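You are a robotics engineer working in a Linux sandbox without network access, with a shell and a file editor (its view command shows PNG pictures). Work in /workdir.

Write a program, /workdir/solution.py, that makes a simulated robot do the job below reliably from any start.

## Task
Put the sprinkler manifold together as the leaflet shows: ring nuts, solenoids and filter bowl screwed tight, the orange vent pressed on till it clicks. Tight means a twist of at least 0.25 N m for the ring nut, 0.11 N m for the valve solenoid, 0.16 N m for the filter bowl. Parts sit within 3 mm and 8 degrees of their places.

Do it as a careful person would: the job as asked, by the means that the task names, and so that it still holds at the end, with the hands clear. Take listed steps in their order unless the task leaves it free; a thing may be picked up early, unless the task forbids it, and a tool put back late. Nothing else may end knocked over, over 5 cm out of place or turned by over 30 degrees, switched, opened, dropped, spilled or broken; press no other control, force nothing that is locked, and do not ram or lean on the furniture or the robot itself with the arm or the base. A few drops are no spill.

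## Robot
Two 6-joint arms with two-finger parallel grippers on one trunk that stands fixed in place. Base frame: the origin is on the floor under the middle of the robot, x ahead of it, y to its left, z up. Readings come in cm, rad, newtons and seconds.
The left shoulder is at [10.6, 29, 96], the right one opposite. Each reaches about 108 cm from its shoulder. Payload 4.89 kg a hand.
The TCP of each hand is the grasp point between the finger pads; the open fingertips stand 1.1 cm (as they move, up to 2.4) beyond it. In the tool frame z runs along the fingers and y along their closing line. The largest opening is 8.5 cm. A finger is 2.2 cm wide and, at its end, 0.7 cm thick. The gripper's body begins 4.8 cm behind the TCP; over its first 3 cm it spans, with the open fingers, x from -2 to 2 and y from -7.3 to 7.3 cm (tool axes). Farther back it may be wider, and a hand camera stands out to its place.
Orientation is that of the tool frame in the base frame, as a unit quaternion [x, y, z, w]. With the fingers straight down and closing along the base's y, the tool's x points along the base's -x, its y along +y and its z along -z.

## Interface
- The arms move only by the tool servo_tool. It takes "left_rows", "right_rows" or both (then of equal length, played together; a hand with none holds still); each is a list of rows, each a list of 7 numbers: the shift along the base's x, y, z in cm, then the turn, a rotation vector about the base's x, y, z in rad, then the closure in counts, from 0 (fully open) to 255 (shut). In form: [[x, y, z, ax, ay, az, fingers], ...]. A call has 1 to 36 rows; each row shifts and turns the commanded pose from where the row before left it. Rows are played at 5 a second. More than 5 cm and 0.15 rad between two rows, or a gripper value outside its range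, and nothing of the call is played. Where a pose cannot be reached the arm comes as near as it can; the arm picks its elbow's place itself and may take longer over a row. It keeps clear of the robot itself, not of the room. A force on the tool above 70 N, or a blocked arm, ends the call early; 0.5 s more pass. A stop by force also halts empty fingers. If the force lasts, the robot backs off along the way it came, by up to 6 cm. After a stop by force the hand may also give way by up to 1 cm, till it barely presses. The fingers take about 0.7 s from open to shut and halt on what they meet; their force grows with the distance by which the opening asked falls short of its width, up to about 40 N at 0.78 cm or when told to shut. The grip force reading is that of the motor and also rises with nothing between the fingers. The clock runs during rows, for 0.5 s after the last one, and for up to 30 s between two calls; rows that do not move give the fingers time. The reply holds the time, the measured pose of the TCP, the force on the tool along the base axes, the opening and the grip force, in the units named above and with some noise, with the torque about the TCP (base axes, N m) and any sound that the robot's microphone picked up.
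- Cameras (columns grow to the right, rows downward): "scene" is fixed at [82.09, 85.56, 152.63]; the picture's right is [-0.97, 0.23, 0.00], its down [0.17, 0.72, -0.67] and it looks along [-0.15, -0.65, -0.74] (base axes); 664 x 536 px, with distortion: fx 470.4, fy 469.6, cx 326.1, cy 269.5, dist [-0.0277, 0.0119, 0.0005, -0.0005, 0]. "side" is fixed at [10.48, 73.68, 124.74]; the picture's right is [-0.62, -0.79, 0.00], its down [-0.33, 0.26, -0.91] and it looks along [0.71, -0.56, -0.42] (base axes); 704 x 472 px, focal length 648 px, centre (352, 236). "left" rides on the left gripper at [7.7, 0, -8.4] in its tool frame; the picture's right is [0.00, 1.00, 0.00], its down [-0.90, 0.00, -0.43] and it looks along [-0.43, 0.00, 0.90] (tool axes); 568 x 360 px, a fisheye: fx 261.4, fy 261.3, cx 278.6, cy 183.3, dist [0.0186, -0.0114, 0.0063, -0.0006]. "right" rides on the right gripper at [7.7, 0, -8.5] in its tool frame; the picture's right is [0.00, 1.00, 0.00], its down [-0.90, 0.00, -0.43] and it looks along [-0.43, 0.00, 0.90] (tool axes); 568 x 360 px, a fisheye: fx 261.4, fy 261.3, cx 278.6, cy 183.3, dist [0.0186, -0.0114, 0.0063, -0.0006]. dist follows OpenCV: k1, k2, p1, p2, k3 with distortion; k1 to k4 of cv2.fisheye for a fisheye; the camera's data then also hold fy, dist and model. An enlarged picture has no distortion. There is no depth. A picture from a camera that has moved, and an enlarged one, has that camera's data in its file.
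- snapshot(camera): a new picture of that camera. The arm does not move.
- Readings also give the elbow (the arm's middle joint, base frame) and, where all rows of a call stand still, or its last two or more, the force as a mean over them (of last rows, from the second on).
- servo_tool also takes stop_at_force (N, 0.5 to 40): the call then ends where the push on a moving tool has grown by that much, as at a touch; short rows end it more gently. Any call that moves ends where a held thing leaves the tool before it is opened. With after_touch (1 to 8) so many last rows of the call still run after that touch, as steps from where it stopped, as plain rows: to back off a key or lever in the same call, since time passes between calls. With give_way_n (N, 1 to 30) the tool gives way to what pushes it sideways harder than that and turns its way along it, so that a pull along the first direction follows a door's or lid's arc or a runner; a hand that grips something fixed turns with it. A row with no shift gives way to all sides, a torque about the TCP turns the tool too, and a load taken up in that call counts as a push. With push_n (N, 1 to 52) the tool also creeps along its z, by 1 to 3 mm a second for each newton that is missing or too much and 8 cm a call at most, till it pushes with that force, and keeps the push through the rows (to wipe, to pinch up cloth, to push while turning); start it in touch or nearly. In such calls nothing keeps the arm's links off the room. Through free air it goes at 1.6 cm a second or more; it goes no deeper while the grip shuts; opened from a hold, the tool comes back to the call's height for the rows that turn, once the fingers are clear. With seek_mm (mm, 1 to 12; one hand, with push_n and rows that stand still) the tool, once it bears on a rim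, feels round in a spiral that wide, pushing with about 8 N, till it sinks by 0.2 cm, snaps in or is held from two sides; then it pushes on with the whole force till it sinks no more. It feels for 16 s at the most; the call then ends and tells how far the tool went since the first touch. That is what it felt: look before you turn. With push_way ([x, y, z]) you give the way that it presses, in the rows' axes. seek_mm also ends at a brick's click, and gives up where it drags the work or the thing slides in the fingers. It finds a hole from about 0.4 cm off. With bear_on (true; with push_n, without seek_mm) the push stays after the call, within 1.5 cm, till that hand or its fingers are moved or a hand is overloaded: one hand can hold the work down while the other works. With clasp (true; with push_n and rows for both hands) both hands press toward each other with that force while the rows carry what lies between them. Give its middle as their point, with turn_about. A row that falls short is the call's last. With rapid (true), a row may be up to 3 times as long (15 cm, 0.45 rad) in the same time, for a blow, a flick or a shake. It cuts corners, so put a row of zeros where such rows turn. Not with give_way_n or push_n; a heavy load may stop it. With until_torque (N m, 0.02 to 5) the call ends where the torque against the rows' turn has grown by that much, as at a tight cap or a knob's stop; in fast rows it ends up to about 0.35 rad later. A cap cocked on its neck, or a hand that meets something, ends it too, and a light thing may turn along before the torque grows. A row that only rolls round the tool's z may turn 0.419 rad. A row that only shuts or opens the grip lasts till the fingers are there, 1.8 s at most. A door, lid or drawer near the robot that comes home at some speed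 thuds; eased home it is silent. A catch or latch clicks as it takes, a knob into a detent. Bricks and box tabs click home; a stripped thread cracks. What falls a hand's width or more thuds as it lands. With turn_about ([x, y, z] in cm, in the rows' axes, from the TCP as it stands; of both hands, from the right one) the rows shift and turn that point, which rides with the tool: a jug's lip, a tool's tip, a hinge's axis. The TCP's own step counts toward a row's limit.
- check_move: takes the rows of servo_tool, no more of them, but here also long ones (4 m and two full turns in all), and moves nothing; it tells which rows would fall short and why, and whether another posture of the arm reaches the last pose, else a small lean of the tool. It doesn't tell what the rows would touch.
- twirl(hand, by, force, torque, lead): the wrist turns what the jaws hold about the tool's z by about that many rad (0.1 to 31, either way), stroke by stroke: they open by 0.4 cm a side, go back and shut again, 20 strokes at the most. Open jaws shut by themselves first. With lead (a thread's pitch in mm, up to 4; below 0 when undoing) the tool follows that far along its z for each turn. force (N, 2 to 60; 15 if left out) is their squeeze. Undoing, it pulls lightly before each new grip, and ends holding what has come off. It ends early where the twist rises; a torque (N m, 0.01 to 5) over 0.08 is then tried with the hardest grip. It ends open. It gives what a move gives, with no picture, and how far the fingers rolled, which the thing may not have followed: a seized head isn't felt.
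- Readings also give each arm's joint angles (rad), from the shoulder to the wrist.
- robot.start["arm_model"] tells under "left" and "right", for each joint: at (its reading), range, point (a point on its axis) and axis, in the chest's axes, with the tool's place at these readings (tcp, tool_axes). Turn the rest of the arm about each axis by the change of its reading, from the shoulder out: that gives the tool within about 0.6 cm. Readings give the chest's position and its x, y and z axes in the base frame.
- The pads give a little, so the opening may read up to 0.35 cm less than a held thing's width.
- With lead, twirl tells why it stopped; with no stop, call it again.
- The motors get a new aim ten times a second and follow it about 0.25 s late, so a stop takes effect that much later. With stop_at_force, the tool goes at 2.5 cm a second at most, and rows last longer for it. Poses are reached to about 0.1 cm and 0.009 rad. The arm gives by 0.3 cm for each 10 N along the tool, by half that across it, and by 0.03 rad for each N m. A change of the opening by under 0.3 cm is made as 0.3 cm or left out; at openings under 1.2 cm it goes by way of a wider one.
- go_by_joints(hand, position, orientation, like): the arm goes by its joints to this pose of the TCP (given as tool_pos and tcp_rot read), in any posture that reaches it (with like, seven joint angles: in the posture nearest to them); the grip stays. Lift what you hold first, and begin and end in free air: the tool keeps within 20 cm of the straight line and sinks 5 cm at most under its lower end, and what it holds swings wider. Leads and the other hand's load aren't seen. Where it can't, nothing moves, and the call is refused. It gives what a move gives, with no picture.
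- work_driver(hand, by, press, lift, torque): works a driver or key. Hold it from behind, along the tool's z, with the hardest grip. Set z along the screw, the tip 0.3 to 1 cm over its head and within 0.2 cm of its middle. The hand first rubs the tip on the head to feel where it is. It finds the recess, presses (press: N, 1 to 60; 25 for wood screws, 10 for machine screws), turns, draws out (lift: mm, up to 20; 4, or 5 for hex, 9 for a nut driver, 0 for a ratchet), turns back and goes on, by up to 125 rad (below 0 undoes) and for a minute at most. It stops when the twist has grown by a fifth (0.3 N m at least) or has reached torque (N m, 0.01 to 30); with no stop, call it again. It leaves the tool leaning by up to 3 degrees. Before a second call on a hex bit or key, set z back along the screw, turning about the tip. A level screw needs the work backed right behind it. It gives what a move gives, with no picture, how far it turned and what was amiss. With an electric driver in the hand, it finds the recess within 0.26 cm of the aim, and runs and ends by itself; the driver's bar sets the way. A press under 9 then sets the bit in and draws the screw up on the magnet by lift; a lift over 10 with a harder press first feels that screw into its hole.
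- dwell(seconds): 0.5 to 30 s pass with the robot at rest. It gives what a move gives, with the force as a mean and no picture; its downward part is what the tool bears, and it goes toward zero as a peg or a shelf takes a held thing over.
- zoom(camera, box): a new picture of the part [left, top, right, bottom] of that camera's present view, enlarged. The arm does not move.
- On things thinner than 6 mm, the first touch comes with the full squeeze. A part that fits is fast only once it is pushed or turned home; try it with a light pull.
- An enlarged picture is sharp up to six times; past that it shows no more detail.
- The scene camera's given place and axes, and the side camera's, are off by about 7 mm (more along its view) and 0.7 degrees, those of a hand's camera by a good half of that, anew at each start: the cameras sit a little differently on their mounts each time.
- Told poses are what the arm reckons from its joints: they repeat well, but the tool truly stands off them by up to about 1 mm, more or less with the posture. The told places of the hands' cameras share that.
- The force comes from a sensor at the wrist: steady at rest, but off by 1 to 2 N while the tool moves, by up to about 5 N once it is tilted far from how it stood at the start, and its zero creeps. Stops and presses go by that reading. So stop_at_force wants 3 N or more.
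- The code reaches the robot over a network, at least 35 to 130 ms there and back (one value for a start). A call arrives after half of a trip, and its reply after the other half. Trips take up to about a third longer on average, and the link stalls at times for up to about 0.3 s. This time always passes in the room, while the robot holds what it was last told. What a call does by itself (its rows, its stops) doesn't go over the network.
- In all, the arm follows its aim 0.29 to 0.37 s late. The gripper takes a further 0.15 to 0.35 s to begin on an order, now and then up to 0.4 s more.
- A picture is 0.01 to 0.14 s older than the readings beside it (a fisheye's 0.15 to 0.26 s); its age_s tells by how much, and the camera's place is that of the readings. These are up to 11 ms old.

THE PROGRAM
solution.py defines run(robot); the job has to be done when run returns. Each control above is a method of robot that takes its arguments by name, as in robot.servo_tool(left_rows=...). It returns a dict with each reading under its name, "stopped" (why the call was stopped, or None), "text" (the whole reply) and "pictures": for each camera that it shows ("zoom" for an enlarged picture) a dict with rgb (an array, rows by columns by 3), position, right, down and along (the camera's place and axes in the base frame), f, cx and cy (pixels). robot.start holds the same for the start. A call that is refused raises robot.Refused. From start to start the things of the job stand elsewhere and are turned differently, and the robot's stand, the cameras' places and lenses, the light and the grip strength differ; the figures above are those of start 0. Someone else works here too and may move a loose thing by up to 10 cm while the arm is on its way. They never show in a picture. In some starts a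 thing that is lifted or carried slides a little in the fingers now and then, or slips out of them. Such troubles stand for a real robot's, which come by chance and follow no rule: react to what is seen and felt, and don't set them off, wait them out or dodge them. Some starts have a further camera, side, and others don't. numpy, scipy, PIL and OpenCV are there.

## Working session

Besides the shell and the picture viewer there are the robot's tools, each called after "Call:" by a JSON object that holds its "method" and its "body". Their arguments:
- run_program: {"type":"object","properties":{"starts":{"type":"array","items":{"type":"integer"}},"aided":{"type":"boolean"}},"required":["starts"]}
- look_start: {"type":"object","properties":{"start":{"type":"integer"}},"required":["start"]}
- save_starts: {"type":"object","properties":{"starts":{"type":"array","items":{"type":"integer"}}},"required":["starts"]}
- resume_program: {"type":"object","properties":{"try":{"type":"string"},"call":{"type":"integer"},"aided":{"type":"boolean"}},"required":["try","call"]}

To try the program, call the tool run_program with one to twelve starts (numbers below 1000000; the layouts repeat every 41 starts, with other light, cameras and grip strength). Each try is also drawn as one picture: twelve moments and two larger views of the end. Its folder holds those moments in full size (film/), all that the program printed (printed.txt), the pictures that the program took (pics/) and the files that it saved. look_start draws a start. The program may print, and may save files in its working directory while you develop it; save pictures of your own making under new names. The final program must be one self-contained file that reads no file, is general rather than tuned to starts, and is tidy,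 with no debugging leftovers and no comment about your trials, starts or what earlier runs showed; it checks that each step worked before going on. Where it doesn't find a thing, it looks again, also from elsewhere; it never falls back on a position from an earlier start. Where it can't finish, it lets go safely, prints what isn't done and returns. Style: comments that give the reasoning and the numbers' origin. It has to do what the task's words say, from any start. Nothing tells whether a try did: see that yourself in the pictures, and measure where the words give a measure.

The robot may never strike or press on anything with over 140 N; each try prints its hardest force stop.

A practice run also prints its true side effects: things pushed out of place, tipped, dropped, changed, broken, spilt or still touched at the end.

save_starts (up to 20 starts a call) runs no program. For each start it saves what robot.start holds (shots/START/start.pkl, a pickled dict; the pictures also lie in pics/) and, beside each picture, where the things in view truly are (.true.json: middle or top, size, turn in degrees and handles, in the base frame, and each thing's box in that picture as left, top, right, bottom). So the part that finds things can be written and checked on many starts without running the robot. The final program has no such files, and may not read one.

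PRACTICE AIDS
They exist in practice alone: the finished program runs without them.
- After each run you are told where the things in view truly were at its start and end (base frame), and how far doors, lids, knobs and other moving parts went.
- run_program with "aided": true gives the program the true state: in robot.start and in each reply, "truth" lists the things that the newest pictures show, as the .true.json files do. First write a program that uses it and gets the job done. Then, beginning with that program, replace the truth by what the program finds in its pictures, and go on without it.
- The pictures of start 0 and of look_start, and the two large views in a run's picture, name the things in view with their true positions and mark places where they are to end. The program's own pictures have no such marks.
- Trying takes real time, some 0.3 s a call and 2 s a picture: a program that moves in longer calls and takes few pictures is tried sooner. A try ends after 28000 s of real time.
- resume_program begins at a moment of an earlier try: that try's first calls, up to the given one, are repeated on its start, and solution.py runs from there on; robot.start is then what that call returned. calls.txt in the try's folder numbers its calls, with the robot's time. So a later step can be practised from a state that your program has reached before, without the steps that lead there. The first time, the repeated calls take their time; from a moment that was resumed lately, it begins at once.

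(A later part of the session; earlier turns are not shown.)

```bash
cd /workdir; cat src/a_shapes.py
```

```text
"""Puts the sprinkler manifold together as its leaflet shows.

Every part is a solid of revolution, so its pose is a middle and an axis. The hand cameras
find it by laying its known shape over their pictures. The left hand, which reaches all seats
with its fingers straight down, does the fitting; a part that lies on its side or out of that
hand's reach is first stood up where it can be taken from above. Each step is checked, and
whatever has moved, slid or fallen is looked for again.

Units are cm, rad, N and N m. Shapes and colours were measured in the cameras' pictures.
"""
import contextlib
import functools
import itertools
from dataclasses import dataclass

import cv2
import numpy as np
from scipy.spatial.transform import Rotation

UP = np.array([0.0, 0.0, 1.0])


class Setback(Exception):
    """A step did not work; the part is looked for and tried again."""


# ---------------------------------------------------------------- geometry

def unit(v):
    v = np.asarray(v, float)
    return v / np.maximum(np.linalg.norm(v, axis=-1, keepdims=True), 1e-12)


def dot(a, b):
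    return (a * b).sum(-1)


def turn(vector):
    """The rotation matrix of a rotation vector, or of each in a list."""
    return Rotation.from_rotvec(vector).as_matrix()


def turn_between(old, new):
    """The rotation vector, in base axes, from one orientation to another."""
    return Rotation.from_matrix(new @ np.swapaxes(old, -1, -2)).as_rotvec()


def spin(angle):
    """A turn about the vertical."""
    return turn(np.outer(angle, UP)).reshape(np.shape(angle) + (3, 3))


def frame(axis, toward=(1.0, 0.013, 0.007)):
    """Axes (as columns) with z along `axis` and x as near to `toward` as can be."""
    z = unit(axis)
    y = unit(np.cross(z, toward))
    return np.stack([np.cross(y, z), y, z], -1)


def angle_between(a, b):
    return np.arccos(np.clip(dot(unit(a), unit(b)), -1, 1))


def carried(points, at, axes):
    """Points of a body in the base frame, for one pose of it or for many."""
    return points @ np.swapaxes(axes, -1, -2) + at[..., None, :]


def circle(count):
    """Evenly spread level directions."""
    return spin(np.arange(count) * 2 * np.pi / count)[:, :, 0]


class Lathe:
    """A solid of revolution; its outline of (radius, height) runs up the outside."""

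    CELL, BORDER = 0.025, 0.6

    def __init__(self, outline, at=(0, 0, 0), axis=UP):
        self.outline = np.array(outline, float)
        self.at, self.axes = np.array(at, float), frame(axis)
        self.corner = np.array([0, self.outline[:, 1].min() - self.BORDER])
        corners = np.round((self.outline - self.corner) / self.CELL).astype(np.int32)
        solid = np.zeros(corners.max(0)[::-1] + int(self.BORDER / self.CELL), np.uint8)
        cv2.fillPoly(solid, [corners], 1)
        self.table = self.CELL * (cv2.distanceTransform(1 - solid, cv2.DIST_L2, 5)
                                  - cv2.distanceTransform(solid, cv2.DIST_L2, 5))

    def distance(self, points):
        """Signed distance from the surface (below 0 inside); it levels off at BORDER."""
        local = (points - self.at) @ self.axes
        column = np.hypot(local[..., 0], local[..., 1]) / self.CELL + 0.5
        row = (local[..., 2] - self.corner[1]) / self.CELL + 0.5
        rows, columns = self.table.shape
        return self.table[row.clip(0, rows - 1).astype(int), column.clip(0, columns - 1).astype(int)]

    def edges(self, eye, step):
        """Points and tangents on the rims, and on the flanks' silhouettes as seen from `eye`."""
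        eye = (eye - self.at) @ self.axes
        points, tangents = [], []
        for (r, z), (r2, z2) in zip(self.outline, np.roll(self.outline, -1, 0)):
            if r > 0:
                out = circle(max(12, int(2 * np.pi * r / step)))
                points.append(r * out + z * UP)
                tangents.append(np.cross(UP, out))
            if z2 - z > step and min(r, r2) > 0:
                slope = (r2 - r) / (z2 - z)
                grazing = (r + slope * (eye[2] - z)) / max(np.hypot(*eye[:2]), 1e-6)
                if abs(grazing) < 1:
                    rise = np.arange(step / 2, z2 - z, step)[:, None]
                    for sign in (-1, 1):
                        out = spin(np.arctan2(eye[1], eye[0]) + sign * np.arccos(grazing))[:, 0]
                        points.append((r + slope * rise) * out + (z + rise) * UP)
                        tangents.append(np.tile(unit(slope * out + UP), (len(rise), 1)))
        return np.vstack(points) @ self.axes.T + self.at, np.vstack(tangents) @ self.axes.T

    def skin(self):
        """Points all over the surface, close enough to leave no hole in the height map."""
        ends = zip(self.outline, np.roll(self.outline, -1, 0))
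        rings = np.vstack([np.linspace(a, b, int(np.linalg.norm(b - a) / 0.13) + 2) for a, b in ends])
        points = np.vstack([r * circle(int(48 * r) + 1) + z * UP for r, z in rings])
        return points @ self.axes.T + self.at


class Wire:
    """Straight edges, given by their ends, which hide nothing."""

    def __init__(self, lines):
        self.lines = np.array(lines, float)

    def distance(self, points):
        return np.ones(points.shape[:-1])

    def edges(self, eye, step):
        runs = [np.linspace(a, b, int(np.linalg.norm(b - a) / step) + 2) for a, b in self.lines]
        return np.vstack(runs), np.vstack([np.tile(unit(run[-1] - run[0]), (len(run), 1)) for run in runs])


def rod(radius, low, high):
    return [(0, low), (radius, low), (radius, high), (0, high)]


# ---------------------------------------------------------------- the things of the job

@dataclass(eq=False)
class Kind:
    """One kind of part. Its own heights count from its underside, seat heights from the bench."""

    name: str
    outline: list      # (radius, height)
    paint: list        # (from this height on, colour)
    holds: list        # (height, width) of places where fingers get a grip; the first is the best
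    seats: list        # (x, y) on the manifold
    rim: float         # its underside may first touch something at this height,
    ledge: float       # and can catch on nothing lower than this,
    rest: float        # comes to rest here when it is put on,
    home: float        # and ends here
    pitch: float = 0   # of its thread, in mm
    tight: float = 0   # the twist that the task asks for
    either_way_up: bool = False

    def __post_init__(self):
        self.radius, self.height = np.max(self.outline, 0)
        self.size = np.hypot(self.radius, self.height / 2)   # of a ball round it
        self.solid = Lathe(np.array(self.outline) - [0, self.height / 2])

    def hoops(self):
        """Points round its rims, on which alone it can rest."""
        return np.vstack([r * circle(12) + z * UP for r, z in self.solid.outline if r > 0])

    def area(self):
        """Of its outline, as a mean over the ways to look at it."""
        return self.dots[2][:, :160].sum(1).mean()

    def dots(self):
        """What it looks like from each tenth degree off its axis: points, colour and area.

        160 points lie on the surface in sight. 60 more form a halo just outside of it, where
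        its colours must not show; they bear the number after the last colour.
        """
        random = np.random.default_rng(0)
        size = self.size + 0.4
        points, colours, areas = [], [], []
        for angle in np.radians(np.arange(0, 181, 10)):
            sight = turn([0, angle, 0])
            starts = random.uniform(-size, size, (2500, 2)) @ sight[:, :2].T
            rays = starts[:, None] + np.arange(-size, size, 0.06)[:, None] * sight[:, 2]
            distance = self.solid.distance(rays)
            miss = distance.min(1)
            met = rays[np.arange(len(rays)), np.maximum(distance, 0).argmin(1)]
            on, halo = met[miss <= 0], met[(miss > 0.06) & (miss < 0.36)]
            share = (2 * size) ** 2 / len(rays)
            areas.append(np.r_[[share * len(on) / 160] * 160, [share * len(halo) / 60] * 60])
            on, halo = np.resize(on, (160, 3)), np.resize(halo, (60, 3))
            band = np.searchsorted([z for z, _ in self.paint[1:]], on[:, 2] + self.height / 2)
            points.append(np.r_[on, halo])
            colours.append(np.r_[band, [len(self.paint)] * 60])
        return np.array(points, np.float32), np.array(colours), np.array(areas)


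@dataclass(eq=False)
class Part:
    kind: Kind
    middle: np.ndarray
    axis: np.ndarray   # from its underside to its top

    @property
    def skin(self):
        return self.kind.solid.skin @ frame(self.axis).T + self.middle

    @property
    def solid(self):
        return Lathe(self.kind.solid.outline, self.middle, self.axis)

    def carried(self, at, axes):
        """From the frame of a body with this pose to the base frame."""
        return Part(self.kind, at + axes @ self.middle, axes @ self.axis)

    def seen_from(self, at, axes):
        return Part(self.kind, (self.middle - at) @ axes, self.axis @ axes)


VALVES, PORTS = [(0, -2.4), (9, -2.4)], [(0, 4.2), (9, 4.2)]
FILTER_HEAD, VENT_POST = [(-9, -2.4)], [(-9, 4.2)]

DIAPHRAGM = Kind(
    "diaphragm", [(0, 0), (1.85, 0), (1.85, 0.3), (0.5, 0.3), (0.5, 1.85), (0.35, 2), (0, 2)],
    [(0, "maroon"), (0.36, "white")], [(1.5, 1.0), (0.15, 3.7)], VALVES, 6.2, 5.9, 5.1, 5.1)
SPRING = Kind(
    "spring", [(0.6, 0), (0.8, 0), (0.8, 2.2), (0.6, 2.2)],
    [(0, "steel")], [(1.6, 1.6), (1.1, 1.6)], VALVES, 7.1, 6.7, 5.45, 5.45, either_way_up=True)
BONNET = Kind(
    "bonnet", [(0, 0), (1.9, 0), (1.9, 0.7), (2.35, 0.7), (2.35, 1), (1.5, 1), (1.5, 2.6),
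               (1.3, 2.8), (0, 2.8)],
    [(0, "green")], [(2.2, 3.0), (0.85, 4.7)], VALVES, 7.7, 6.2, 5.5, 5.5)
NUT = Kind(
    "ring nut", [(2.45, 0), (2.87, 0), (2.87, 1.5), (2.78, 1.8), (1.62, 1.8), (1.62, 1.5), (2.45, 1.5)],
    [(0, "grey")], [(1.2, 5.8), (0.6, 5.8)], VALVES, 8.3, 6.5, 5.8, 5.2, pitch=3, tight=0.25)
SOLENOID = Kind(
    "solenoid", [(0, 0), (0.55, 0), (0.7, 0.15), (0.7, 1), (1.28, 1), (1.28, 3), (1.28, 3.5),
                 (1.28, 4.2), (1.08, 4.4), (0.27, 4.4), (0.27, 4.8), (0, 4.8)],
    [(0, "black"), (3, "yellow"), (3.5, "black"), (4.45, "brass")], [(3.3, 2.6), (2.4, 2.6)],
    PORTS, 6.0, 5.85, 5.4, 5.0, pitch=2, tight=0.11)
SCREEN = Kind(
    "filter screen", [(0, 0), (0.98, 0), (1.1, 0.12), (1.1, 0.8), (1, 0.8), (1, 5), (1.1, 5), (1.1, 5.68),
                      (0.98, 5.8), (0, 5.8)],
    [(0, "red"), (0.82, "mesh"), (4.98, "red")], [(4.6, 2.2), (2.9, 2.2), (1.7, 2.2)],
    FILTER_HEAD, 6.2, 6.0, 5.0, 5.0, either_way_up=True)
BOWL = Kind(
    "filter bowl", [(1.83, 0), (2.12, 0), (2.12, 1.6), (1.86, 1.6), (1.86, 6.3), (1.45, 6.7), (0, 6.7),
                    (0, 5.5), (1.45, 1.5)],
    [(0, "blue")], [(4.9, 3.75), (3.5, 3.75)], FILTER_HEAD, 10.8, 6.2, 5.65, 5.05, pitch=3, tight=0.16)
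VENT = Kind(
    "air vent", [(0.8, 0), (1.27, 0), (1.27, 2.1), (1.46, 2.1), (1.46, 2.8), (1.05, 3.2), (0, 3.2),
                 (0, 2.1), (0.8, 2.1)],
    [(0, "orange")], [(2.3, 2.9), (0.9, 2.55)], VENT_POST, 7.0, 6.7, 5.1, 5.0)
LEAFLET_ORDER = [DIAPHRAGM, SPRING, BONNET, NUT, SOLENOID, SCREEN, BOWL, VENT]

# The bare manifold, about the middle of its base's underside, with x along the main pipe.
BASE_SIZE = np.array([27.0, 15.0, 2.0])
MANIFOLD_BODY = (
    [Lathe([(0, 2), (2.4, 2), (2.4, 6.2), (2, 6.2), (2, 5.1), (0, 5.1)], (x, y, 0)) for x, y in VALVES]
    + [Lathe([(0, 2), (1.2, 2), (1.2, 6), (0.75, 6), (0.75, 5), (0, 5)], (x, y, 0)) for x, y in PORTS]
    + [Lathe([(0, 2), (2, 2), (2, 5), (1.7, 5), (1.7, 6.2), (1.15, 6.2), (1.15, 5), (0, 5)], (x, y, 0))
       for x, y in FILTER_HEAD]
    + [Lathe([(0, 2), (1.2, 2), (1.2, 5), (0.75, 5), (0.75, 6.85), (0.6, 7), (0, 7)], (x, y, 0))
       for x, y in VENT_POST]
    + [Lathe(rod(1.1, -7.1, y), (x, 0, 3.4), (0, 1, 0)) for x, y in VALVES]
    + [Lathe(rod(0.8, -2.4, y), (x, 0, 3.4), (0, 1, 0)) for x, y in PORTS + VENT_POST]
    + [Lathe([(0, -13.3), (1.6, -13.3), (1.6, -11.7), (1.3, -11.7), (1.3, 12), (1.6, 12), (1.6, 13.4),
              (0, 13.4)], (0, -2.4, 3.4), (1, 1e-9, 0))])
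# Where the main pipe can be gripped: (x, y, z) and width.
PIPE_HOLDS = [((x, -2.4, 3.4), 3.2) for x in (-12.7, 12.7)] + [((x, -2.4, 3.4), 2.8) for x in (-4.5, 4.5)]
# Spots on it, seen from above, whose colours tell where it stands and which way round.
MANIFOLD_MARKS = {
    "black": np.vstack([np.r_[seat, 6] + radius * circle(count) for seats, radius, count in (
        (VALVES, 1.9, 10), (FILTER_HEAD, 1.4, 8), (PORTS, 0.8, 6)) for seat in seats]
        + [[(x, y, 4.2) for x, _ in VALVES for y in (-6.5, -5.5)],
           [(x, y, 4.2) for x, _ in PORTS + VENT_POST for y in (1, 2)]]),
    "brass": np.array([(-12.5, y, 4.7) for y in (-3.2, -2.4, -1.6)] + [(-9, 4.2, 6.7)]),
    "white": np.array([(x, y, 4.6) for x in (-6, -3.2, 3.2, 5.9, 12.7) for y in (-2.9, -1.9)]),
    "wood": np.array([(x, y, 2) for x in (-12.5, -4.5, 4.5, 12.5) for y in (1.5, 4, 6.5)]),
}

BOARD_SIZE = (24.0, 22.0)
LEAFLET_SIZE, LEAFLET_LEAN = (43.0, 30.3), np.radians(30)

# The gripper (a Robotiq 2F-85). Its fingertips swing forward as they shut.
WIDEST = 8.52


def fingertip(gap):
    """How far the fingertips stand beyond the TCP."""
    return np.interp(gap, [0, 1.8, 2.85, 3.85, 5.25, 6.85, WIDEST], [2.38, 2.39, 2.36, 2.26, 2.03, 1.65, 1.08])


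def finger_boxes(gap):
    """Pad, its carrier, the joint behind it and the links, as (x, y, z) ranges in the tool frame."""
    y, z = gap / 2, fingertip(gap)
    boxes = [(1.1, 0.75, z - 3.75, z), (0.8, 1.35, z - 3.75, z - 1.1), (1.4, 2.4, z - 4.6, z - 3.4),
             (2.0, 3.2, z - 6.2, z - 4.4), (2.0, 5 - 0.45 * y, -9.5, z - 6.2)]
    return [((-half, half), (side * y, side * (y + thick)), (back, front))
            for half, thick, back, front in boxes for side in (-1, 1)]


# The edges of the wide open pads that the hand's own camera sees best.
PAD_EDGES = Wire([np.array(line) * [1, side, 1] for side in (-1, 1) for line in (
    [(1.1, 4.41, 0.81), (1.1, 4.86, 0.81)], [(1.1, 4.96, 0.7), (1.1, 4.96, -2.4)],
    [(1.1, 4.45, 0.7), (1.1, 4.45, -2.4)], [(1.1, 4.56, -2.62), (1.1, 4.91, -2.62)],
    [(0.6, 4.27, 1.1), (-0.6, 4.27, 1.1)], [(-1.1, 4.29, 0.5), (-1.1, 4.29, -2.2)])])

# The palm, the camera on its strut and the plug opposite.
BODY_BOXES = [((-3, 3), (-4.3, 4.3), (-8, -6.3)), ((-3.8, 3.8), (-3.8, 3.8), (-19, -8)),
              ((3.8, 9.8), (-1.7, 1.7), (-12, -7.6)), ((-6, -3.8), (-2, 2), (-13, -8.5))]


@functools.cache
def hand_points(gap):
    """Points in the hand's boxes: close ones in the fingers' ends, which go between things, and the rest."""
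    def grid(boxes, step):
        return np.float32([point for box in boxes for point in itertools.product(
            *[np.linspace(a, b, int(abs(b - a) / step + 1.99)) for a, b in box])])

    return grid(finger_boxes(gap)[:4], 0.75), grid(finger_boxes(gap)[4:] + BODY_BOXES, 2.0)
```

```bash
cd /workdir; cat src/b_vision.py; cat dev/h_log.py dev/h_drop.py dev/ev.py dev/build.sh
```

```text
# ---------------------------------------------------------------- seeing

# Colours as log(red/green), log(blue/green) and log(brightness), each less that of the bench's
# wood in the same camera, which takes out its cast and gain: the mean, then the spread.
COLOURS = [
    ("wood", (0.0, 0.0, -0.1), (0.04, 0.07, 0.4)),
    ("board", (0.12, -0.03, -0.45), (0.04, 0.07, 0.35)),
    ("maroon", (0.52, 0.22, -0.55), (0.1, 0.07, 0.4)),
    ("red", (0.9, 0.16, -0.6), (0.19, 0.13, 0.45)),
    ("orange", (0.47, -0.48, -0.6), (0.11, 0.2, 0.55)),
    ("orange", (0.2, -0.1, 0.07), (0.05, 0.12, 0.15)),   # washed out where the light falls on it
    ("yellow", (0.0, -0.9, -0.3), (0.09, 0.3, 0.4)),
    ("brass", (0.08, -0.55, -0.6), (0.1, 0.25, 0.55)),
    ("green", (-0.77, -0.13, -0.6), (0.17, 0.11, 0.45)),
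    ("blue", (-0.62, 0.77, -0.6), (0.17, 0.1, 0.55)),
    ("grey", (-0.18, 0.33, -0.15), (0.055, 0.07, 0.4)),
    ("black", (-0.13, 0.3, -1.05), (0.07, 0.08, 0.35)),
    ("white", (-0.12, 0.27, 0.2), (0.07, 0.07, 0.3)),
    ("steel", (-0.12, 0.28, -0.15), (0.08, 0.09, 0.4)),
    ("mesh", (-0.12, 0.28, -0.2), (0.07, 0.08, 0.35)),
    ("mesh", (0.01, 0.11, -0.62), (0.045, 0.04, 0.2)),   # where it mirrors the bench
]
WOODS = {"wood", "board"}


class Camera:
    """What is learnt about a hand's camera: how it truly sits, and how it shows the bench's wood."""

    def __init__(self, picture, tool_at, tool_axes):
        self.focal, self.centre = picture["f"], np.array([picture["cx"], picture["cy"]])
        self.size = np.array(picture["rgb"].shape[1::-1])
        # Its told place, in the tool frame.
        self.at = (picture["position"] - tool_at) @ tool_axes
        self.axes = tool_axes.T @ frame(picture["along"], picture["right"])
        self.error = np.zeros(6)   # shift and turn from its told place, in its own axes
        self.tool_error = np.zeros(3)   # the fingers' shift from their told place, in the tool frame
        self.wood = None

    def align_to_pads(self, views):
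        """Finds the error from where the open pads show: up to 1 cm across the view, and 2.4 along it."""
        across, along = np.arange(-10, 11) * 0.1, np.arange(-16, 17) * 0.15
        shifts = np.array([(0, 0, 0), *itertools.product(across, across, along)])
        support = sum(edge_support([PAD_EDGES], view.tool_at - shifts @ view.told_axes.T,
                                   np.broadcast_to(view.tool_axes, (len(shifts), 3, 3)), [view], 0.15) for view in views)
        fits = []
        for _ in range(8):
            shift = shifts[support.argmax()]
            support[np.linalg.norm(shifts - shift, axis=1) < 0.3] = -np.inf
            fits.append(fit_edges([PAD_EDGES], lambda x, view: (view.tool_at, view.tool_axes, x), np.zeros(6),
                                  [0.3, 0.3, 0.6] + [0.007] * 3, views, (0.2, 0.12, 0.08, 0.06), 0.1,
                                  first=np.r_[shift, 0, 0, 0]))
        self.error = max(fits, key=lambda fit: fit[1])[0]

    def error_with(self, tool_error, twist):
        """The error for another turn of the camera, with the fingertips still showing where they do."""
        tips = (fingertip(0) * UP - self.at) @ self.axes
        seen = turn(-self.error[3:]) @ (tips - self.error[:3])
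        return np.r_[tips + tool_error @ self.axes - turn(twist) @ seen, twist]


class View:
    """An enlarged picture, which is a pinhole view."""

    def __init__(self, picture, camera):
        self.rgb, self.camera = picture["rgb"], camera
        self.size = np.array(self.rgb.shape[1::-1])
        self.focal = picture["f"]
        self.centre = np.array([picture["cx"], picture["cy"]]) - 0.5
        self.told_at = np.array(picture["position"], float)
        self.told_axes = frame(picture["along"], picture["right"])
        self.tool_axes = self.told_axes @ camera.axes.T
        self.tool_at = self.told_at + self.tool_axes @ (camera.tool_error - camera.at)
        self.matches = {}
        self.clear = np.pad(self.rgb[3:-3, 3:-3].max(-1) > 3, 3)   # the pixels that count

    def place(self, error=None):
        error = self.camera.error if error is None else error
        return self.told_at + self.told_axes @ error[:3], self.told_axes @ turn(error[3:])

    def project(self, points, error=None):
        at, axes = self.place(error)
        local = (points - at) @ axes
        return local[..., :2] / np.maximum(local[..., 2:], 0.3) * self.focal + self.centre

    def on_level(self, pixels, height):
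        at, axes = self.place()
        rays = np.c_[(pixels - self.centre) / self.focal, np.ones(len(pixels))] @ axes.T
        return at + rays * (height - at[2]) / rays[:, 2:]

    def pick(self, pixels):
        """Row and column of these pixels; those outside the picture go to its border."""
        pixels = (pixels + 0.5).clip(0, self.size - 1).astype(np.int32)
        return pixels[..., 1], pixels[..., 0]

    def hide(self, corners):
        """Leaves out of account what lies within the outline of these points."""
        at, axes = self.place()
        pixels = self.project(corners[(corners - at) @ axes[:, 2] > 0.3]).clip(-2e4, 2e4).astype(np.int32)
        if len(pixels):
            cv2.fillConvexPoly(self.clear.view(np.uint8), cv2.convexHull(pixels), 0)

    def hide_hand(self, gap):
        for box in finger_boxes(gap) + BODY_BOXES[:1]:
            corners = np.array(list(itertools.product(*box)))
            corners += 0.08 * np.sign(corners - corners.mean(0))
            self.hide(carried(corners, self.tool_at, self.tool_axes))
        return self

    def tones(self):
        """The three numbers by which colours are told apart; the 8 calms the grain of dark pixels."""
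        red, green, blue = cv2.split(np.log(cv2.GaussianBlur(np.float32(self.rgb), (0, 0), 0.7) + 8))
        return np.array([red - green, blue - green, (red + green + blue) / 3])

    def likelihood(self, colour):
        """The log of a colour's likelihood, per pixel."""
        def of(means, spreads):
            off = (self.tones - np.float32(self.camera.wood + means)[:, None, None]) / np.float32(spreads)[:, None, None]
            return -0.5 * (off * off).sum(0) - float(np.log(spreads).sum())

        return np.max([of(means, spreads) for name, means, spreads in COLOURS if name == colour], 0)

    def rival(self):
        """A flat chance of anything, or a part's colour where that fits far better: many are near alike."""
        best = np.float32(-1)
        for name in {name for name, _, _ in COLOURS} - WOODS:
            best = np.maximum(best, self.likelihood(name) - 3.5)
        return best

    def match(self, colour):
        """Per pixel, from 1 (surely this colour) to -1 (surely a wood or a rival); 0 where hidden."""
        if colour not in self.matches:
            rival = np.max([self.rival] + [self.likelihood(name) for name in WOODS - {colour}], 0)
            self.matches[colour] = np.int8((self.likelihood(colour) - rival).clip(-2.5, 2.5) * 50)   # to save memory
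        return self.matches[colour] * self.clear / np.float32(125)

    def layers(self, kind):
        """The matches of a kind's colours, and last the penalty for those colours in its halo."""
        own = [self.match(colour) for _, colour in kind.paint]
        return np.array(own + [-np.maximum(np.max(own, 0), 0)])

    def light(self):
        return cv2.GaussianBlur((self.rgb.astype(np.float32) / 255) ** 1.3, (0, 0), 0.8)

    def grain(self):
        """The edge at each pixel as a complex number: twice its normal's angle, and a strength up to 1."""
        slopes = cv2.Sobel(self.light, -1, 1, 0) + 1j * cv2.Sobel(self.light, -1, 0, 1)
        squares = (slopes ** 2).sum(-1) / (self.light.mean(-1) + 0.01) ** 1.5
        return squares / np.maximum(np.abs(squares), 0.4 ** 2)

    def nearest_edges(self, pixels, normals, span):
        """For each pixel the offset along its normal to a near, strong edge, and its strength."""
        steps = np.arange(-span - 1, span + 1.1, 0.5)
        along = normals[:, None, None, ::-1] * [-1, 1] * np.array([-3, -1.5, 0, 1.5, 3])[:, None]
        grid = pixels[:, None, None] + normals[:, None, None] * steps[:, None, None] + along
        grid = grid.astype(np.float32).reshape(len(pixels), -1, 2)
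        profile = cv2.remap(self.light, grid, None, cv2.INTER_LINEAR, borderMode=cv2.BORDER_REPLICATE)
        profile = profile.reshape(len(pixels), -1, 5, 3).mean(2)
        # Contrast relative to the light there, so that edges on black parts count as well.
        slope = np.linalg.norm(profile[:, 2:] - profile[:, :-2], axis=-1)
        slope *= 2.5 / (profile.mean((1, 2))[:, None] + 0.01) ** 0.75
        before, here, after, steps = slope[:, :-2], slope[:, 1:-1], slope[:, 2:], steps[2:-2]
        peaks = here * (here >= after) * (here > before)
        best = np.arange(len(pixels)), (np.sqrt(peaks) * np.exp(-(steps / span) ** 2)).argmax(1)
        bend = np.minimum(before - 2 * here + after, -1e-6)[best]
        return steps[best[1]] + (0.25 * (before - after)[best] / bend).clip(-0.5, 0.5), peaks[best]


def colour_scores(kind, middles, axes, views, layers):
    """For many poses at once: the area (cm2) that the pictures confirm, and the area in sight."""
    points, colours, areas = kind.dots
    confirmed, in_sight = 0, 0
    for view, layer in zip(views, layers):
        sight = unit(middles - view.place()[0])
        index = np.round(np.degrees(angle_between(axes, sight)) / 10).astype(int)
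        spots = middles[:, None] + points[index] @ frame(axes, sight).transpose(0, 2, 1)
        rows, columns = view.pick(view.project(spots))
        confirmed += dot(layer[colours[index], rows, columns], areas[index])
        in_sight += dot(view.clear[rows, columns] * (colours[index] < len(kind.paint)), areas[index])
    return confirmed, in_sight


def colour_quality(part, views):
    """The share of the part's colours that is where it should be, from -1 to 1."""
    layers = [view.layers(part.kind) for view in views]
    confirmed, in_sight = colour_scores(part.kind, part.middle[None], part.axis[None], views, layers)
    return confirmed[0] / max(in_sight[0], 1.0)


def search_colours(kind, views, middle, axes, reach, lean, penalty, random):
    """The few poses that explain the pictures' colours best, by a random search that narrows.

    One search begins from each of `axes`; those that are weak or repeat a better one are given
    up along the way. `reach` and `lean` are the first steps' size, and `penalty` rates poses by
    what else is known.
    """
    layers = [view.layers(kind) for view in views]
    middles = np.tile(middle, (len(axes), 1))
    for stage in range(16):
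        count, tries = len(axes), max(30, 400 // len(axes))
        steps = random.normal(size=(2, count, tries, 3)) * random.uniform(0.2, 1, (2, count, tries, 1))
        steps[:, :, 0] = 0
        middles = (middles[:, None] + steps[0] * max(reach * 0.78 ** stage, 0.04)).reshape(-1, 3)
        axes = unit(axes[:, None] + steps[1] * max(lean * 0.82 ** stage, 0.03)).reshape(-1, 3)
        scores = colour_scores(kind, middles, axes, views, layers)[0] / (kind.area * len(views))
        scores -= penalty(kind, middles, axes)
        best = scores.reshape(count, tries).argmax(1) + tries * np.arange(count)
        best = best[np.argsort(-scores[best])]
        if stage >= 4:
            repeats = np.tril(angle_between(axes[best, None], axes[best]) < 0.25, -1).any(1)
            best = best[~repeats][:max(4, count * 3 // 4)]
        middles, axes = middles[best], axes[best]
        if stage == 4:   # outlines are much the same end for end
            middles, axes = np.r_[middles, middles[:3]], np.r_[axes, -axes[:3]]
    return [Part(kind, middle, axis) for middle, axis in zip(middles, axes)]


SIGHT_STEPS = np.r_[0.06, 0.1, 0.15, np.arange(0.22, 1.2, 0.12), np.arange(1.3, 9, 0.3)]


def edges_in_sight(solids, origin, axes, view, error, step, covers):
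    """Points on a body's edges that a picture shows, their pixels, normals there, and pixels per cm.

    `covers` are other solids, in the base frame, that may hide some of them.
    """
    eye = (view.place(error)[0] - origin) @ axes
    points, tangents = map(np.vstack, zip(*[solid.edges(eye, step) for solid in solids]))
    pixels = view.project(carried(points, origin, axes), error)
    seen = view.clear[view.pick(pixels)]
    for solid, in_base in [(solid, False) for solid in solids] + [(solid, True) for solid in covers]:
        rays = points[seen, None] + unit(eye - points[seen])[:, None] * SIGHT_STEPS[:, None]
        seen[seen] = solid.distance(rays @ axes.T + origin if in_base else rays).min(1) > -0.045
    along = unit(view.project(carried(points + 0.01 * tangents, origin, axes), error) - pixels)
    return points[seen], pixels[seen], along[seen, ::-1] * [1, -1], view.focal / np.linalg.norm(eye - points.mean(0))


def edge_support(solids, origins, axes, views, step, covers=()):
    """For many poses near the first one, how well the pictures' edges run along the body's."""
    support = np.zeros(len(origins))
    for view in views:
        points, _, normals, scale = edges_in_sight(solids, origins[0], axes[0], view, None, step, covers)
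        grain = np.dstack([view.grain.real, view.grain.imag]) * view.clear[..., None]
        grain = cv2.GaussianBlur(grain, (0, 0), 0.08 * scale) @ [1, 1j]
        for some in np.array_split(np.arange(len(origins)), len(origins) // 500 + 1):
            pixels = view.pick(view.project(carried(points, origins[some], axes[some])))
            support[some] += (grain[pixels] @ (normals @ [1, -1j]) ** 2).real
    return support


def fit_edges(solids, pose, start, spread, views, spans, step, covers=(), first=None):
    """Moves a body till its edges lie on those in the pictures.

    `pose(x, view)` gives the body's origin and axes and the camera's error for the numbers x,
    which are expected within `spread` of `start`; the fit begins there, or at `first`. Edges are
    sought within each of `spans` (cm) in turn.
    Returns x and the share of the edges in sight that were met, within 0.4 mm or 0.7 pixels.
    """
    x, firmness, found = np.array(start if first is None else first, float), 1 / np.square(spread), []

    def misses(x):
        parts = []
        for view, points, targets, normals in found:
            origin, axes, error = pose(x, view)
            parts.append(dot(view.project(points @ axes.T + origin, error) - targets, normals))
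        return np.concatenate(parts)

    for span in spans:
        found, trust, slack = [], [], []
        for view in views:
            origin, axes, error = pose(x, view)
            points, pixels, normals, scale = edges_in_sight(solids, origin, axes, view, error, step, covers)
            if len(points) < 8:
                continue
            offsets, strengths = view.nearest_edges(pixels, normals, max(2.5, span * scale))
            found.append((view, points, pixels + normals * offsets[:, None], normals / scale))
            trust.append(np.minimum(1, strengths / 0.12) * (strengths > 0.04))
            slack += [max(0.04, 0.7 / scale)] * len(pixels)
        if not found:
            return x, 0.0
        trust = np.concatenate(trust)
        for narrowing in (2, 4, 6):
            miss = misses(x)
            slopes = np.array([(misses(x + nudge) - miss) / 1e-4 for nudge in 1e-4 * np.eye(len(x))]).T
            # Neighbouring points err together, so each counts as good to 1 mm only.
            weights = trust / (1 + (miss * narrowing / span) ** 2) ** 2 / 0.1 ** 2
            x = x - np.linalg.solve(slopes.T @ (slopes * weights[:, None]) + np.diag(firmness),
                                    slopes.T @ (weights * miss) + firmness * (x - start))
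    return x, float(np.mean(trust * (np.abs(misses(x)) < slack)))


def fit_part(part, views, spread=(0.3, 0.3, 0.3, 0.15, 0.15), toward=(1.0, 0.013, 0.007), covers=()):
    """Refines a pose by edges; `spread` is the doubt in shift and lean along the part's own axes."""
    axes = frame(part.axis, toward)

    def pose(x, view):
        return part.middle + axes @ x[:3], axes @ turn([x[3], x[4], 0]), view.camera.error

    x, quality = fit_edges([part.kind.solid], pose, np.zeros(5), spread, views,
                           (0.25, 0.18, 0.12, 0.08), 0.15, covers)
    middle, axes, _ = pose(x, views[0])
    return Part(part.kind, middle, axes[:, 2]), quality


# Directions to begin a search from when nothing is known of a part's axis.
ALL_WAYS = unit(np.vstack([[UP, -UP], circle(10), circle(5) + 1.1 * UP, circle(5) - 1.1 * UP]))


def best_pose(guesses, views, penalty, covers=()):
    """Refines guesses at a part's pose by edges; returns the best, and its edges' and colours' match.

    Colours hardly tell a part's ends apart, nor a small lean, and edges lock on to whatever is
    near. So the best guess is tried again the other way up, upright and leaning to four sides.
    """
    def tried(guess):
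        lean = 0.002 if guess.axis is UP else 0.15
        part, edges = fit_part(guess, views, (0.3, 0.3, 0.3, lean, lean), covers=covers)
        colours = colour_quality(part, views)
        doubt = penalty(part.kind, part.middle[None], part.axis[None])[0]
        return edges + colours - doubt, part, edges, colours

    results = [tried(guess) for guess in guesses]
    part = max(results, key=lambda result: result[0])[1]
    axes = [-part.axis, *unit(part.axis + 0.17 * circle(4) @ frame(part.axis).T)] + [UP] * bool(abs(part.axis[2]) > 0.8)
    results += [tried(Part(part.kind, part.middle, axis)) for axis in axes]
    return max(results, key=lambda result: result[0])[1:]


def fit_held(part, view, squash):
    """Measures a part that the pads hold; it is given and returned in the tool frame.

    They keep it in the plane between them, and leave `squash` of its width if it is of rubber.
    One picture tells little of depth, so a slide is sought only along the fingers and as a lean,
    and is believed only where it fits clearly better.
    """
    def pose(x, view):
        axes = np.diag([1, squash, 1]) @ turn(x[..., 3:] * [0, 1, 0]) @ frame(part.axis)
        return view.tool_at + (part.middle + x[..., :3]) @ view.tool_axes.T, view.tool_axes @ axes, view.camera.error

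    def doubt(x):
        return 5 * x[..., 0] ** 2 + 0.08 * np.abs(x[..., 2]) + np.abs(x[..., 3]) * 4 / part.kind.size ** 3

    slides = np.array([(0, 0, 0, 0), *itertools.product((0, -0.1, 0.1), [0], np.arange(-10, 20) * 0.08,
                                                        np.arange(-10, 11) * 0.06)])
    support = edge_support([part.kind.solid], *pose(slides, view)[:2], [view], 0.1)
    scores = support / support.max() - doubt(slides)
    results = []
    for start in slides[[0, scores.argmax(), np.where(slides[:, 3], -1, scores).argmax()]]:
        x, edges = fit_edges([part.kind.solid], pose, start, (0.08, 0.08, 0.06, 0.025), [view],
                             (0.25, 0.18, 0.12, 0.08), 0.1)
        moved = Part(part.kind, part.middle + x[:3], turn([0, x[3], 0]) @ part.axis)
        results.append((moved, edges - doubt(x) - 0.07 * start.any()))
    return max(results, key=lambda result: result[1])


# ======== development harness: logs only
import sys,pickle,time,traceback,copy
np.set_printoptions(precision=2,suppress=True,linewidth=250)
class H: truth=[]; calls=0; zooms=0; t=0; events=[]; last={}; job=None; log=None
SHORT={'diaphragm':'valve diaphragm','spring':'bonnet spring','bonnet':'valve bonnet','solenoid':'valve solenoid'}
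def say(*a): print(f'{H.t:6.0f} c{H.calls}',*a,file=H.log)
def terr(p):
    T=[t for t in H.truth if t['name']==SHORT.get(p.kind.name,p.kind.name)]
    if not T: return None
    t=min(T,key=lambda t:np.linalg.norm(p.middle-t['centre'])); return (p.middle-t['centre']).round(2),t.get('tilt')
def tilt(p): return round(float(np.degrees(angle_between(p.axis,UP))))
def pk(p): return p and (p.kind.name,np.array(p.middle),np.array(p.axis))
def vk(v): return dict(n=v.n,f=v.focal,cx=v.centre[0]+.5,cy=v.centre[1]+.5,position=v.told_at,along=v.told_axes[:,2],right=v.told_axes[:,0],gap=v.gap,side=v.side)
def state():
    B=H.job.bench; return dict(origin=B.origin,yaw=B.yaw,fitted=[(k.name,s) for k,s in B.fitted],loose=[pk(p) for p in B.loose],truth=H.truth,call=H.calls)
class Proxy:
    def __init__(s,r): s.r=r; s.start=r.start; s.Refused=r.Refused
    def __getattr__(s,name):
        def f(**k):
            H.calls+=1; r=getattr(s.r,name)(**k); H.t=r.get('time',H.t)
            if name=='zoom': H.zooms+=1; H.truth=r.get('truth',[])
            else:
                side='left' if 'left_rows' in k or k.get('hand')=='left' else 'right'
                notes=[l for l in r['text'].split('\n') if any(w in l for w in('heard','rolled','went since','strokes'))]
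                if r['stopped'] or notes or 'push_n' in k:
                    say('  ~',name[:5],{a:b for a,b in k.items() if 'rows' not in a and a not in('hand','push_way')},str(r['stopped']).split('hand): ')[-1][:60],notes,np.array(r[side+'_tool_pos']),'F',np.array(r[side+'_ft_force']),'Mz',r[side+'_moment'][2],'gap',r[side+'_finger_gap'])
            return r
        return f
def wrap(owner,name):
    def deco(f):
        old=owner[name] if isinstance(owner,dict) else getattr(owner,name); new=lambda *a,**k:f(old,*a,**k)
        owner.__setitem__(name,new) if isinstance(owner,dict) else setattr(owner,name,new)
    return deco
@wrap(Arm,'zoom')
def _(old,s,box): v=old(s,box); v.n=H.zooms-1; v.side=s.side; v.gap=s.gap; H.last.setdefault('views',[]).append(v); H.last['views']=H.last['views'][-8:]; return v
@wrap(globals(),'best_pose')
def _(old,*a,**k): r=old(*a,**k); H.last['pose']=r; return r
@wrap(globals(),'fit_part')
def _(old,*a,**k): r=old(*a,**k); H.last.setdefault('fits',[]).append(r); H.last['fits']=H.last['fits'][-6:]; return r
@wrap(Bench,'fit_manifold')
def _(old,s,views,covers=()):
    st=state(); r=old(s,views,covers); M=[t for t in H.truth if 'manifold' in t['name']]
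    say(f'  man q{r[2]:.2f} d',r[0]-s.origin,f'{np.degrees(r[1]-s.yaw):.2f}',M and (np.array(M[0]['centre'])-r[0]),f'pic{views[0].n}')
    H.events.append(dict(e='man',views=[vk(v) for v in views],covers=[(c.outline,c.at,c.axes[:,2]) for c in covers],r=r,**st)); return r
@wrap(globals(),'fit_held')
def _(old,*a,**k): r=old(*a,**k); H.last['held']=r; return r
@wrap(Arm,'twist')
def _(old,s,n): r=old(s,n); H.last.setdefault('tw',[]).append(f'{r:.2f}'+'*'*(n>1)); return r
@wrap(Job,'calibrate')
def _(old,s,arm): r=old(s,arm); say('cal',arm.side,r,arm.camera.error*[10,10,10,1e3,1e3,1e3],arm.camera.tool_error*10); return r
@wrap(Bench,'find_parts')
def _(old,s,views,*a,**k):
    st=state(); old(s,views,*a,**k); say('parts',*[f'{p.kind.name.split()[-1][:3]}({p.middle[0]:.0f},{p.middle[1]:.0f})' for p in s.loose])
    H.events.append(dict(e='parts',views=[vk(v) for v in views],**st))
@wrap(Job,'examine')
def _(old,s,guess,arm):
    st=state(); r=old(s,guess,arm); p,e,c=H.last['pose']; views=H.last['views'][-3:]
    seat=min((p.middle-s.bench.seated(p.kind,x,p.kind.home).middle for x in p.kind.seats),key=np.linalg.norm)
    say('examine',guess.kind.name,arm.side,'OK' if r else 'NONE',p.middle,f'tilt {tilt(p)} e{e:.2f} c{c:.2f} err',terr(p),f'seat {seat}' if np.linalg.norm(seat)<4 else '',f'pic{views[0].n}')
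    H.events.append(dict(e='examine',views=[vk(v) for v in views],guess=pk(guess),r=(pk(p),e,c),after=state(),**st)); return r
@wrap(Job,'pick_up')
def _(old,s,part,g):
    say('pick',g.arm.side,'SEAT' if g.for_seat else 'ROUGH' if g.rough else 'stage',f'hand tilt {np.degrees(angle_between(g.axes[:,2],-UP)):.0f} held',g.held.middle,f'lean {np.degrees(np.arctan2(g.held.axis[0],-g.held.axis[2])):.0f} w{g.width}'); return old(s,part,g)
@wrap(Job,'confirm')
def _(old,s,arm,part):
    H.last['fits']=[]
    try: return old(s,arm,part)
    finally:
        p,e=H.last['fits'][-1]; v=H.last['views'][-1]; say(f'  pre e{e:.2f} c{colour_quality(p,[v]):.2f} d',p.middle-part.middle,'err',terr(part),f'gap {arm.gap} pic{v.n}')
        H.events.append(dict(e='pre',views=[vk(v)],guess=pk(part),**state()))
@wrap(Arm,'measure_load')
def _(old,arm):
    before=arm.load; st=state(); v=old(arm); p=arm.load.carried(arm.at,arm.axes); e=H.last['held'][1]; t=terr(p)
    say(f'  load e{e:.2f}{" KEPT"*bool(e<=.3)} d',arm.load.middle-before.middle,f'turned {np.degrees(angle_between(arm.load.axis,before.axis)):.1f} tilt {tilt(p)} err(tool)',t and (t[0]@arm.axes,t[1]),f'gap {arm.gap} pic{v.n}')
    H.events.append(dict(e='load',views=[vk(v)],before=pk(before),r=pk(arm.load),at=arm.at,axes=arm.axes,width=arm.width,**{**st,'truth':H.truth})); return v
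@wrap(Job,'screw')
def _(old,s,*a,**k):
    H.last['tw']=[]; say('screw',k)
    try: return old(s,*a,**k)
    finally: say('  twists',*H.last['tw'])
@wrap(Arm,'lower')
def _(old,s,d):
    old(s,d); p=s.load.carried(s.at,s.axes); say('  lowered',p.middle,f'low {p.skin[:,2].min()-s.bench.level:.2f} rest {p.kind.rest} tilt {tilt(p)}')
for n in ('press','set_down','search','draw_nearer'):
    wrap(Job,n)(lambda old,*a,n=n:(say(n),old(*a))[1])
@wrap(Job,'fit')
def _(old,s,kind):
    H.events.append(dict(e='fit',kind=kind.name,**state())); say('=====',kind.name); r=old(s,kind); dump(); return r
@wrap(Setback,'__init__')
def _(old,s,*a):
    say('!!!!! SETBACK',*a); old(s,*a); H.sb=getattr(H,'sb',0)+1
    if H.job.setbacks>=5 or H.sb>45: raise RuntimeError('harness: too many setbacks')
@wrap(Job,'__init__')
def _(old,s,r): H.job=s; old(s,r)
def dump():
    B=H.job.bench; pickle.dump(dict(events=H.events,cams={a.side:(a.camera.error,a.camera.wood) for a in H.job.arms},camdict={a.side:a.camera.__dict__ for a in H.job.arms},bench={k:getattr(B,k) for k in('level','fixed','boards','bare','open','leaflet')}),open('log.pkl','wb'))
plain_run=run
def run(robot):
    H.log=open('log.txt','w',buffering=1); out=sys.stdout; sys.stdout=H.log
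    try: plain_run(Proxy(robot))
    except Exception: traceback.print_exc(file=H.log); print('CRASH',file=out)
    dump(); import resource,os; say('end; cpu',round(time.process_time()),'MB',resource.getrusage(0).ru_maxrss//1024,os.environ.get('OMP_NUM_THREADS'),cv2.getNumThreads(),'fitted',len(H.job.bench.fitted)); print('fitted',len(H.job.bench.fitted),file=out)

# ======== development harness: the harness itself lets parts fall, to exercise the recovery
H.rng=np.random.default_rng(time.time_ns()%2**31); H.dropped=set(); H.P=0.75
@wrap(Job,'pick_up')
def _(old,s,part,g):
    old(s,part,g); arm=g.arm; B=s.bench; key=(part.kind.name,len(B.fitted)); R=H.rng
    if key in H.dropped: return
    H.dropped.add(key)
    if R.random()>H.P: return
    seat=B.seated(part.kind,s.missing(part.kind)[0],part.kind.rim).middle; outline=np.vstack([*hand_points(round(arm.gap+1.2,1)),arm.load.skin[::9]])
    for _ in range(60):
        u=min(1,R.uniform(0.1,1.2)); axes=arm.axes@turn([0,R.uniform(-1,1),0]); at=part.middle*(1-u)+seat*u+R.normal(size=3)*2.5-axes@arm.load.middle
        v=spin(R.uniform(0,7))[:,0]*1.2; way=at+np.arange(5)[:,None]*v; T=np.array([axes]*5)
        way[:,2]+=R.uniform(1.6,4)-B.headroom(carried(outline,way,T),B.wide).min()
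        if axes[2,2]<-.4 and np.isfinite(arm.strain(way,T)).all() and B.open[B.cell(at)]>6: break
    else: return
    arm.travel(way[0],axes); p=arm.load.carried(arm.at,arm.axes); arm.closure=int(max(0,255*(1-(arm.gap+1.2)/WIDEST))); arm.play(way[1:],T[1:]); arm.load=None
    arm.glide(arm.aim[0]+4*UP); r=arm.robot.snapshot(camera='scene'); keep=H.truth; H.truth=r['truth']; e=terr(p); H.truth=keep
    q=e and p.middle-e[0]; say('DROP',p.kind.name,'from',p.middle,'to',q,'tilt',e and e[1],'local',e and (q-B.origin)@spin(B.yaw))
    raise Setback('harness drop')
@wrap(Job,'fit')
def _(old,s,kind):
    if not s.missing(kind): return True
    try:
        if old(s,kind): return True
    except RuntimeError: traceback.print_exc(limit=-3,file=H.log)
    say('LOST',kind.name); seat=s.missing(kind)[0]; s.setbacks=0; s.stale=True; H.sb=0; dump(); H.lost=getattr(H,'lost',0)+1
    for k in LEAFLET_ORDER: k.seats=[x for x in k.seats if x!=seat or (k,x) in s.bench.fitted]
    return H.lost<3
from lib import *
from PIL import Image
from multiprocessing import Pool
import os
K={k.name:k for k in LEAFLET_ORDER}
def P(t): return t and Part(K[t[0]],np.array(t[1]),np.array(t[2]))
class Run:
    def __init__(s,run,start):
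        s.dir=f'/workdir/runs/{run:03d}_start{start}'; s.start=start; d=pickle.load(open(s.dir+'/log.pkl','rb')); s.events=d['events']; s.d=d; s.cams={}
        s.files=sorted(glob.glob(s.dir+'/pics/*_zoom.png'),key=lambda f:int(os.path.basename(f).split('_')[0]))
        for k,(e,w) in d['cams'].items():
            s.cams[k]=c=camera_of(0 if 'camdict' in d else start,k); c.error,c.wood=e,w; c.__dict__.update(d.get('camdict',{}).get(k,{}))
    def view(s,v): return View({**v,'rgb':np.array(Image.open(s.files[v['n']]).convert('RGB'))},s.cams[v['side']]).hide_hand(v['gap'])
    def views(s,e): return [s.view(v) for v in e['views']]
    def of(s,name): return [e for e in s.events if e['e']==name]
    def at(s,n): return [e for e in s.events if any(v['n']==n for v in e.get('views',[]))]
    def bench(s,e):
        B=Bench(); B.__dict__.update(s.d['bench']); B.origin,B.yaw=e['origin'],e['yaw']; B.fitted=[(K[n],x) for n,x in e['fitted']]; B.loose=[P(p) for p in e['loose']]; B.update(); return B
def true_of(e,p):
    T=[t for t in e['truth'] if NAME.get(t['name']) is p.kind]
    return min(T,key=lambda t:np.linalg.norm(p.middle-t['centre'])) if T else None
def label(im,text): cv2.putText(im,text,(6,26),0,0.9,(0,255,255),2); return im
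#!/bin/bash
cd /workdir; cat src/[a-z]_*.py "$@" > solution.py; python3 -m py_compile solution.py
```

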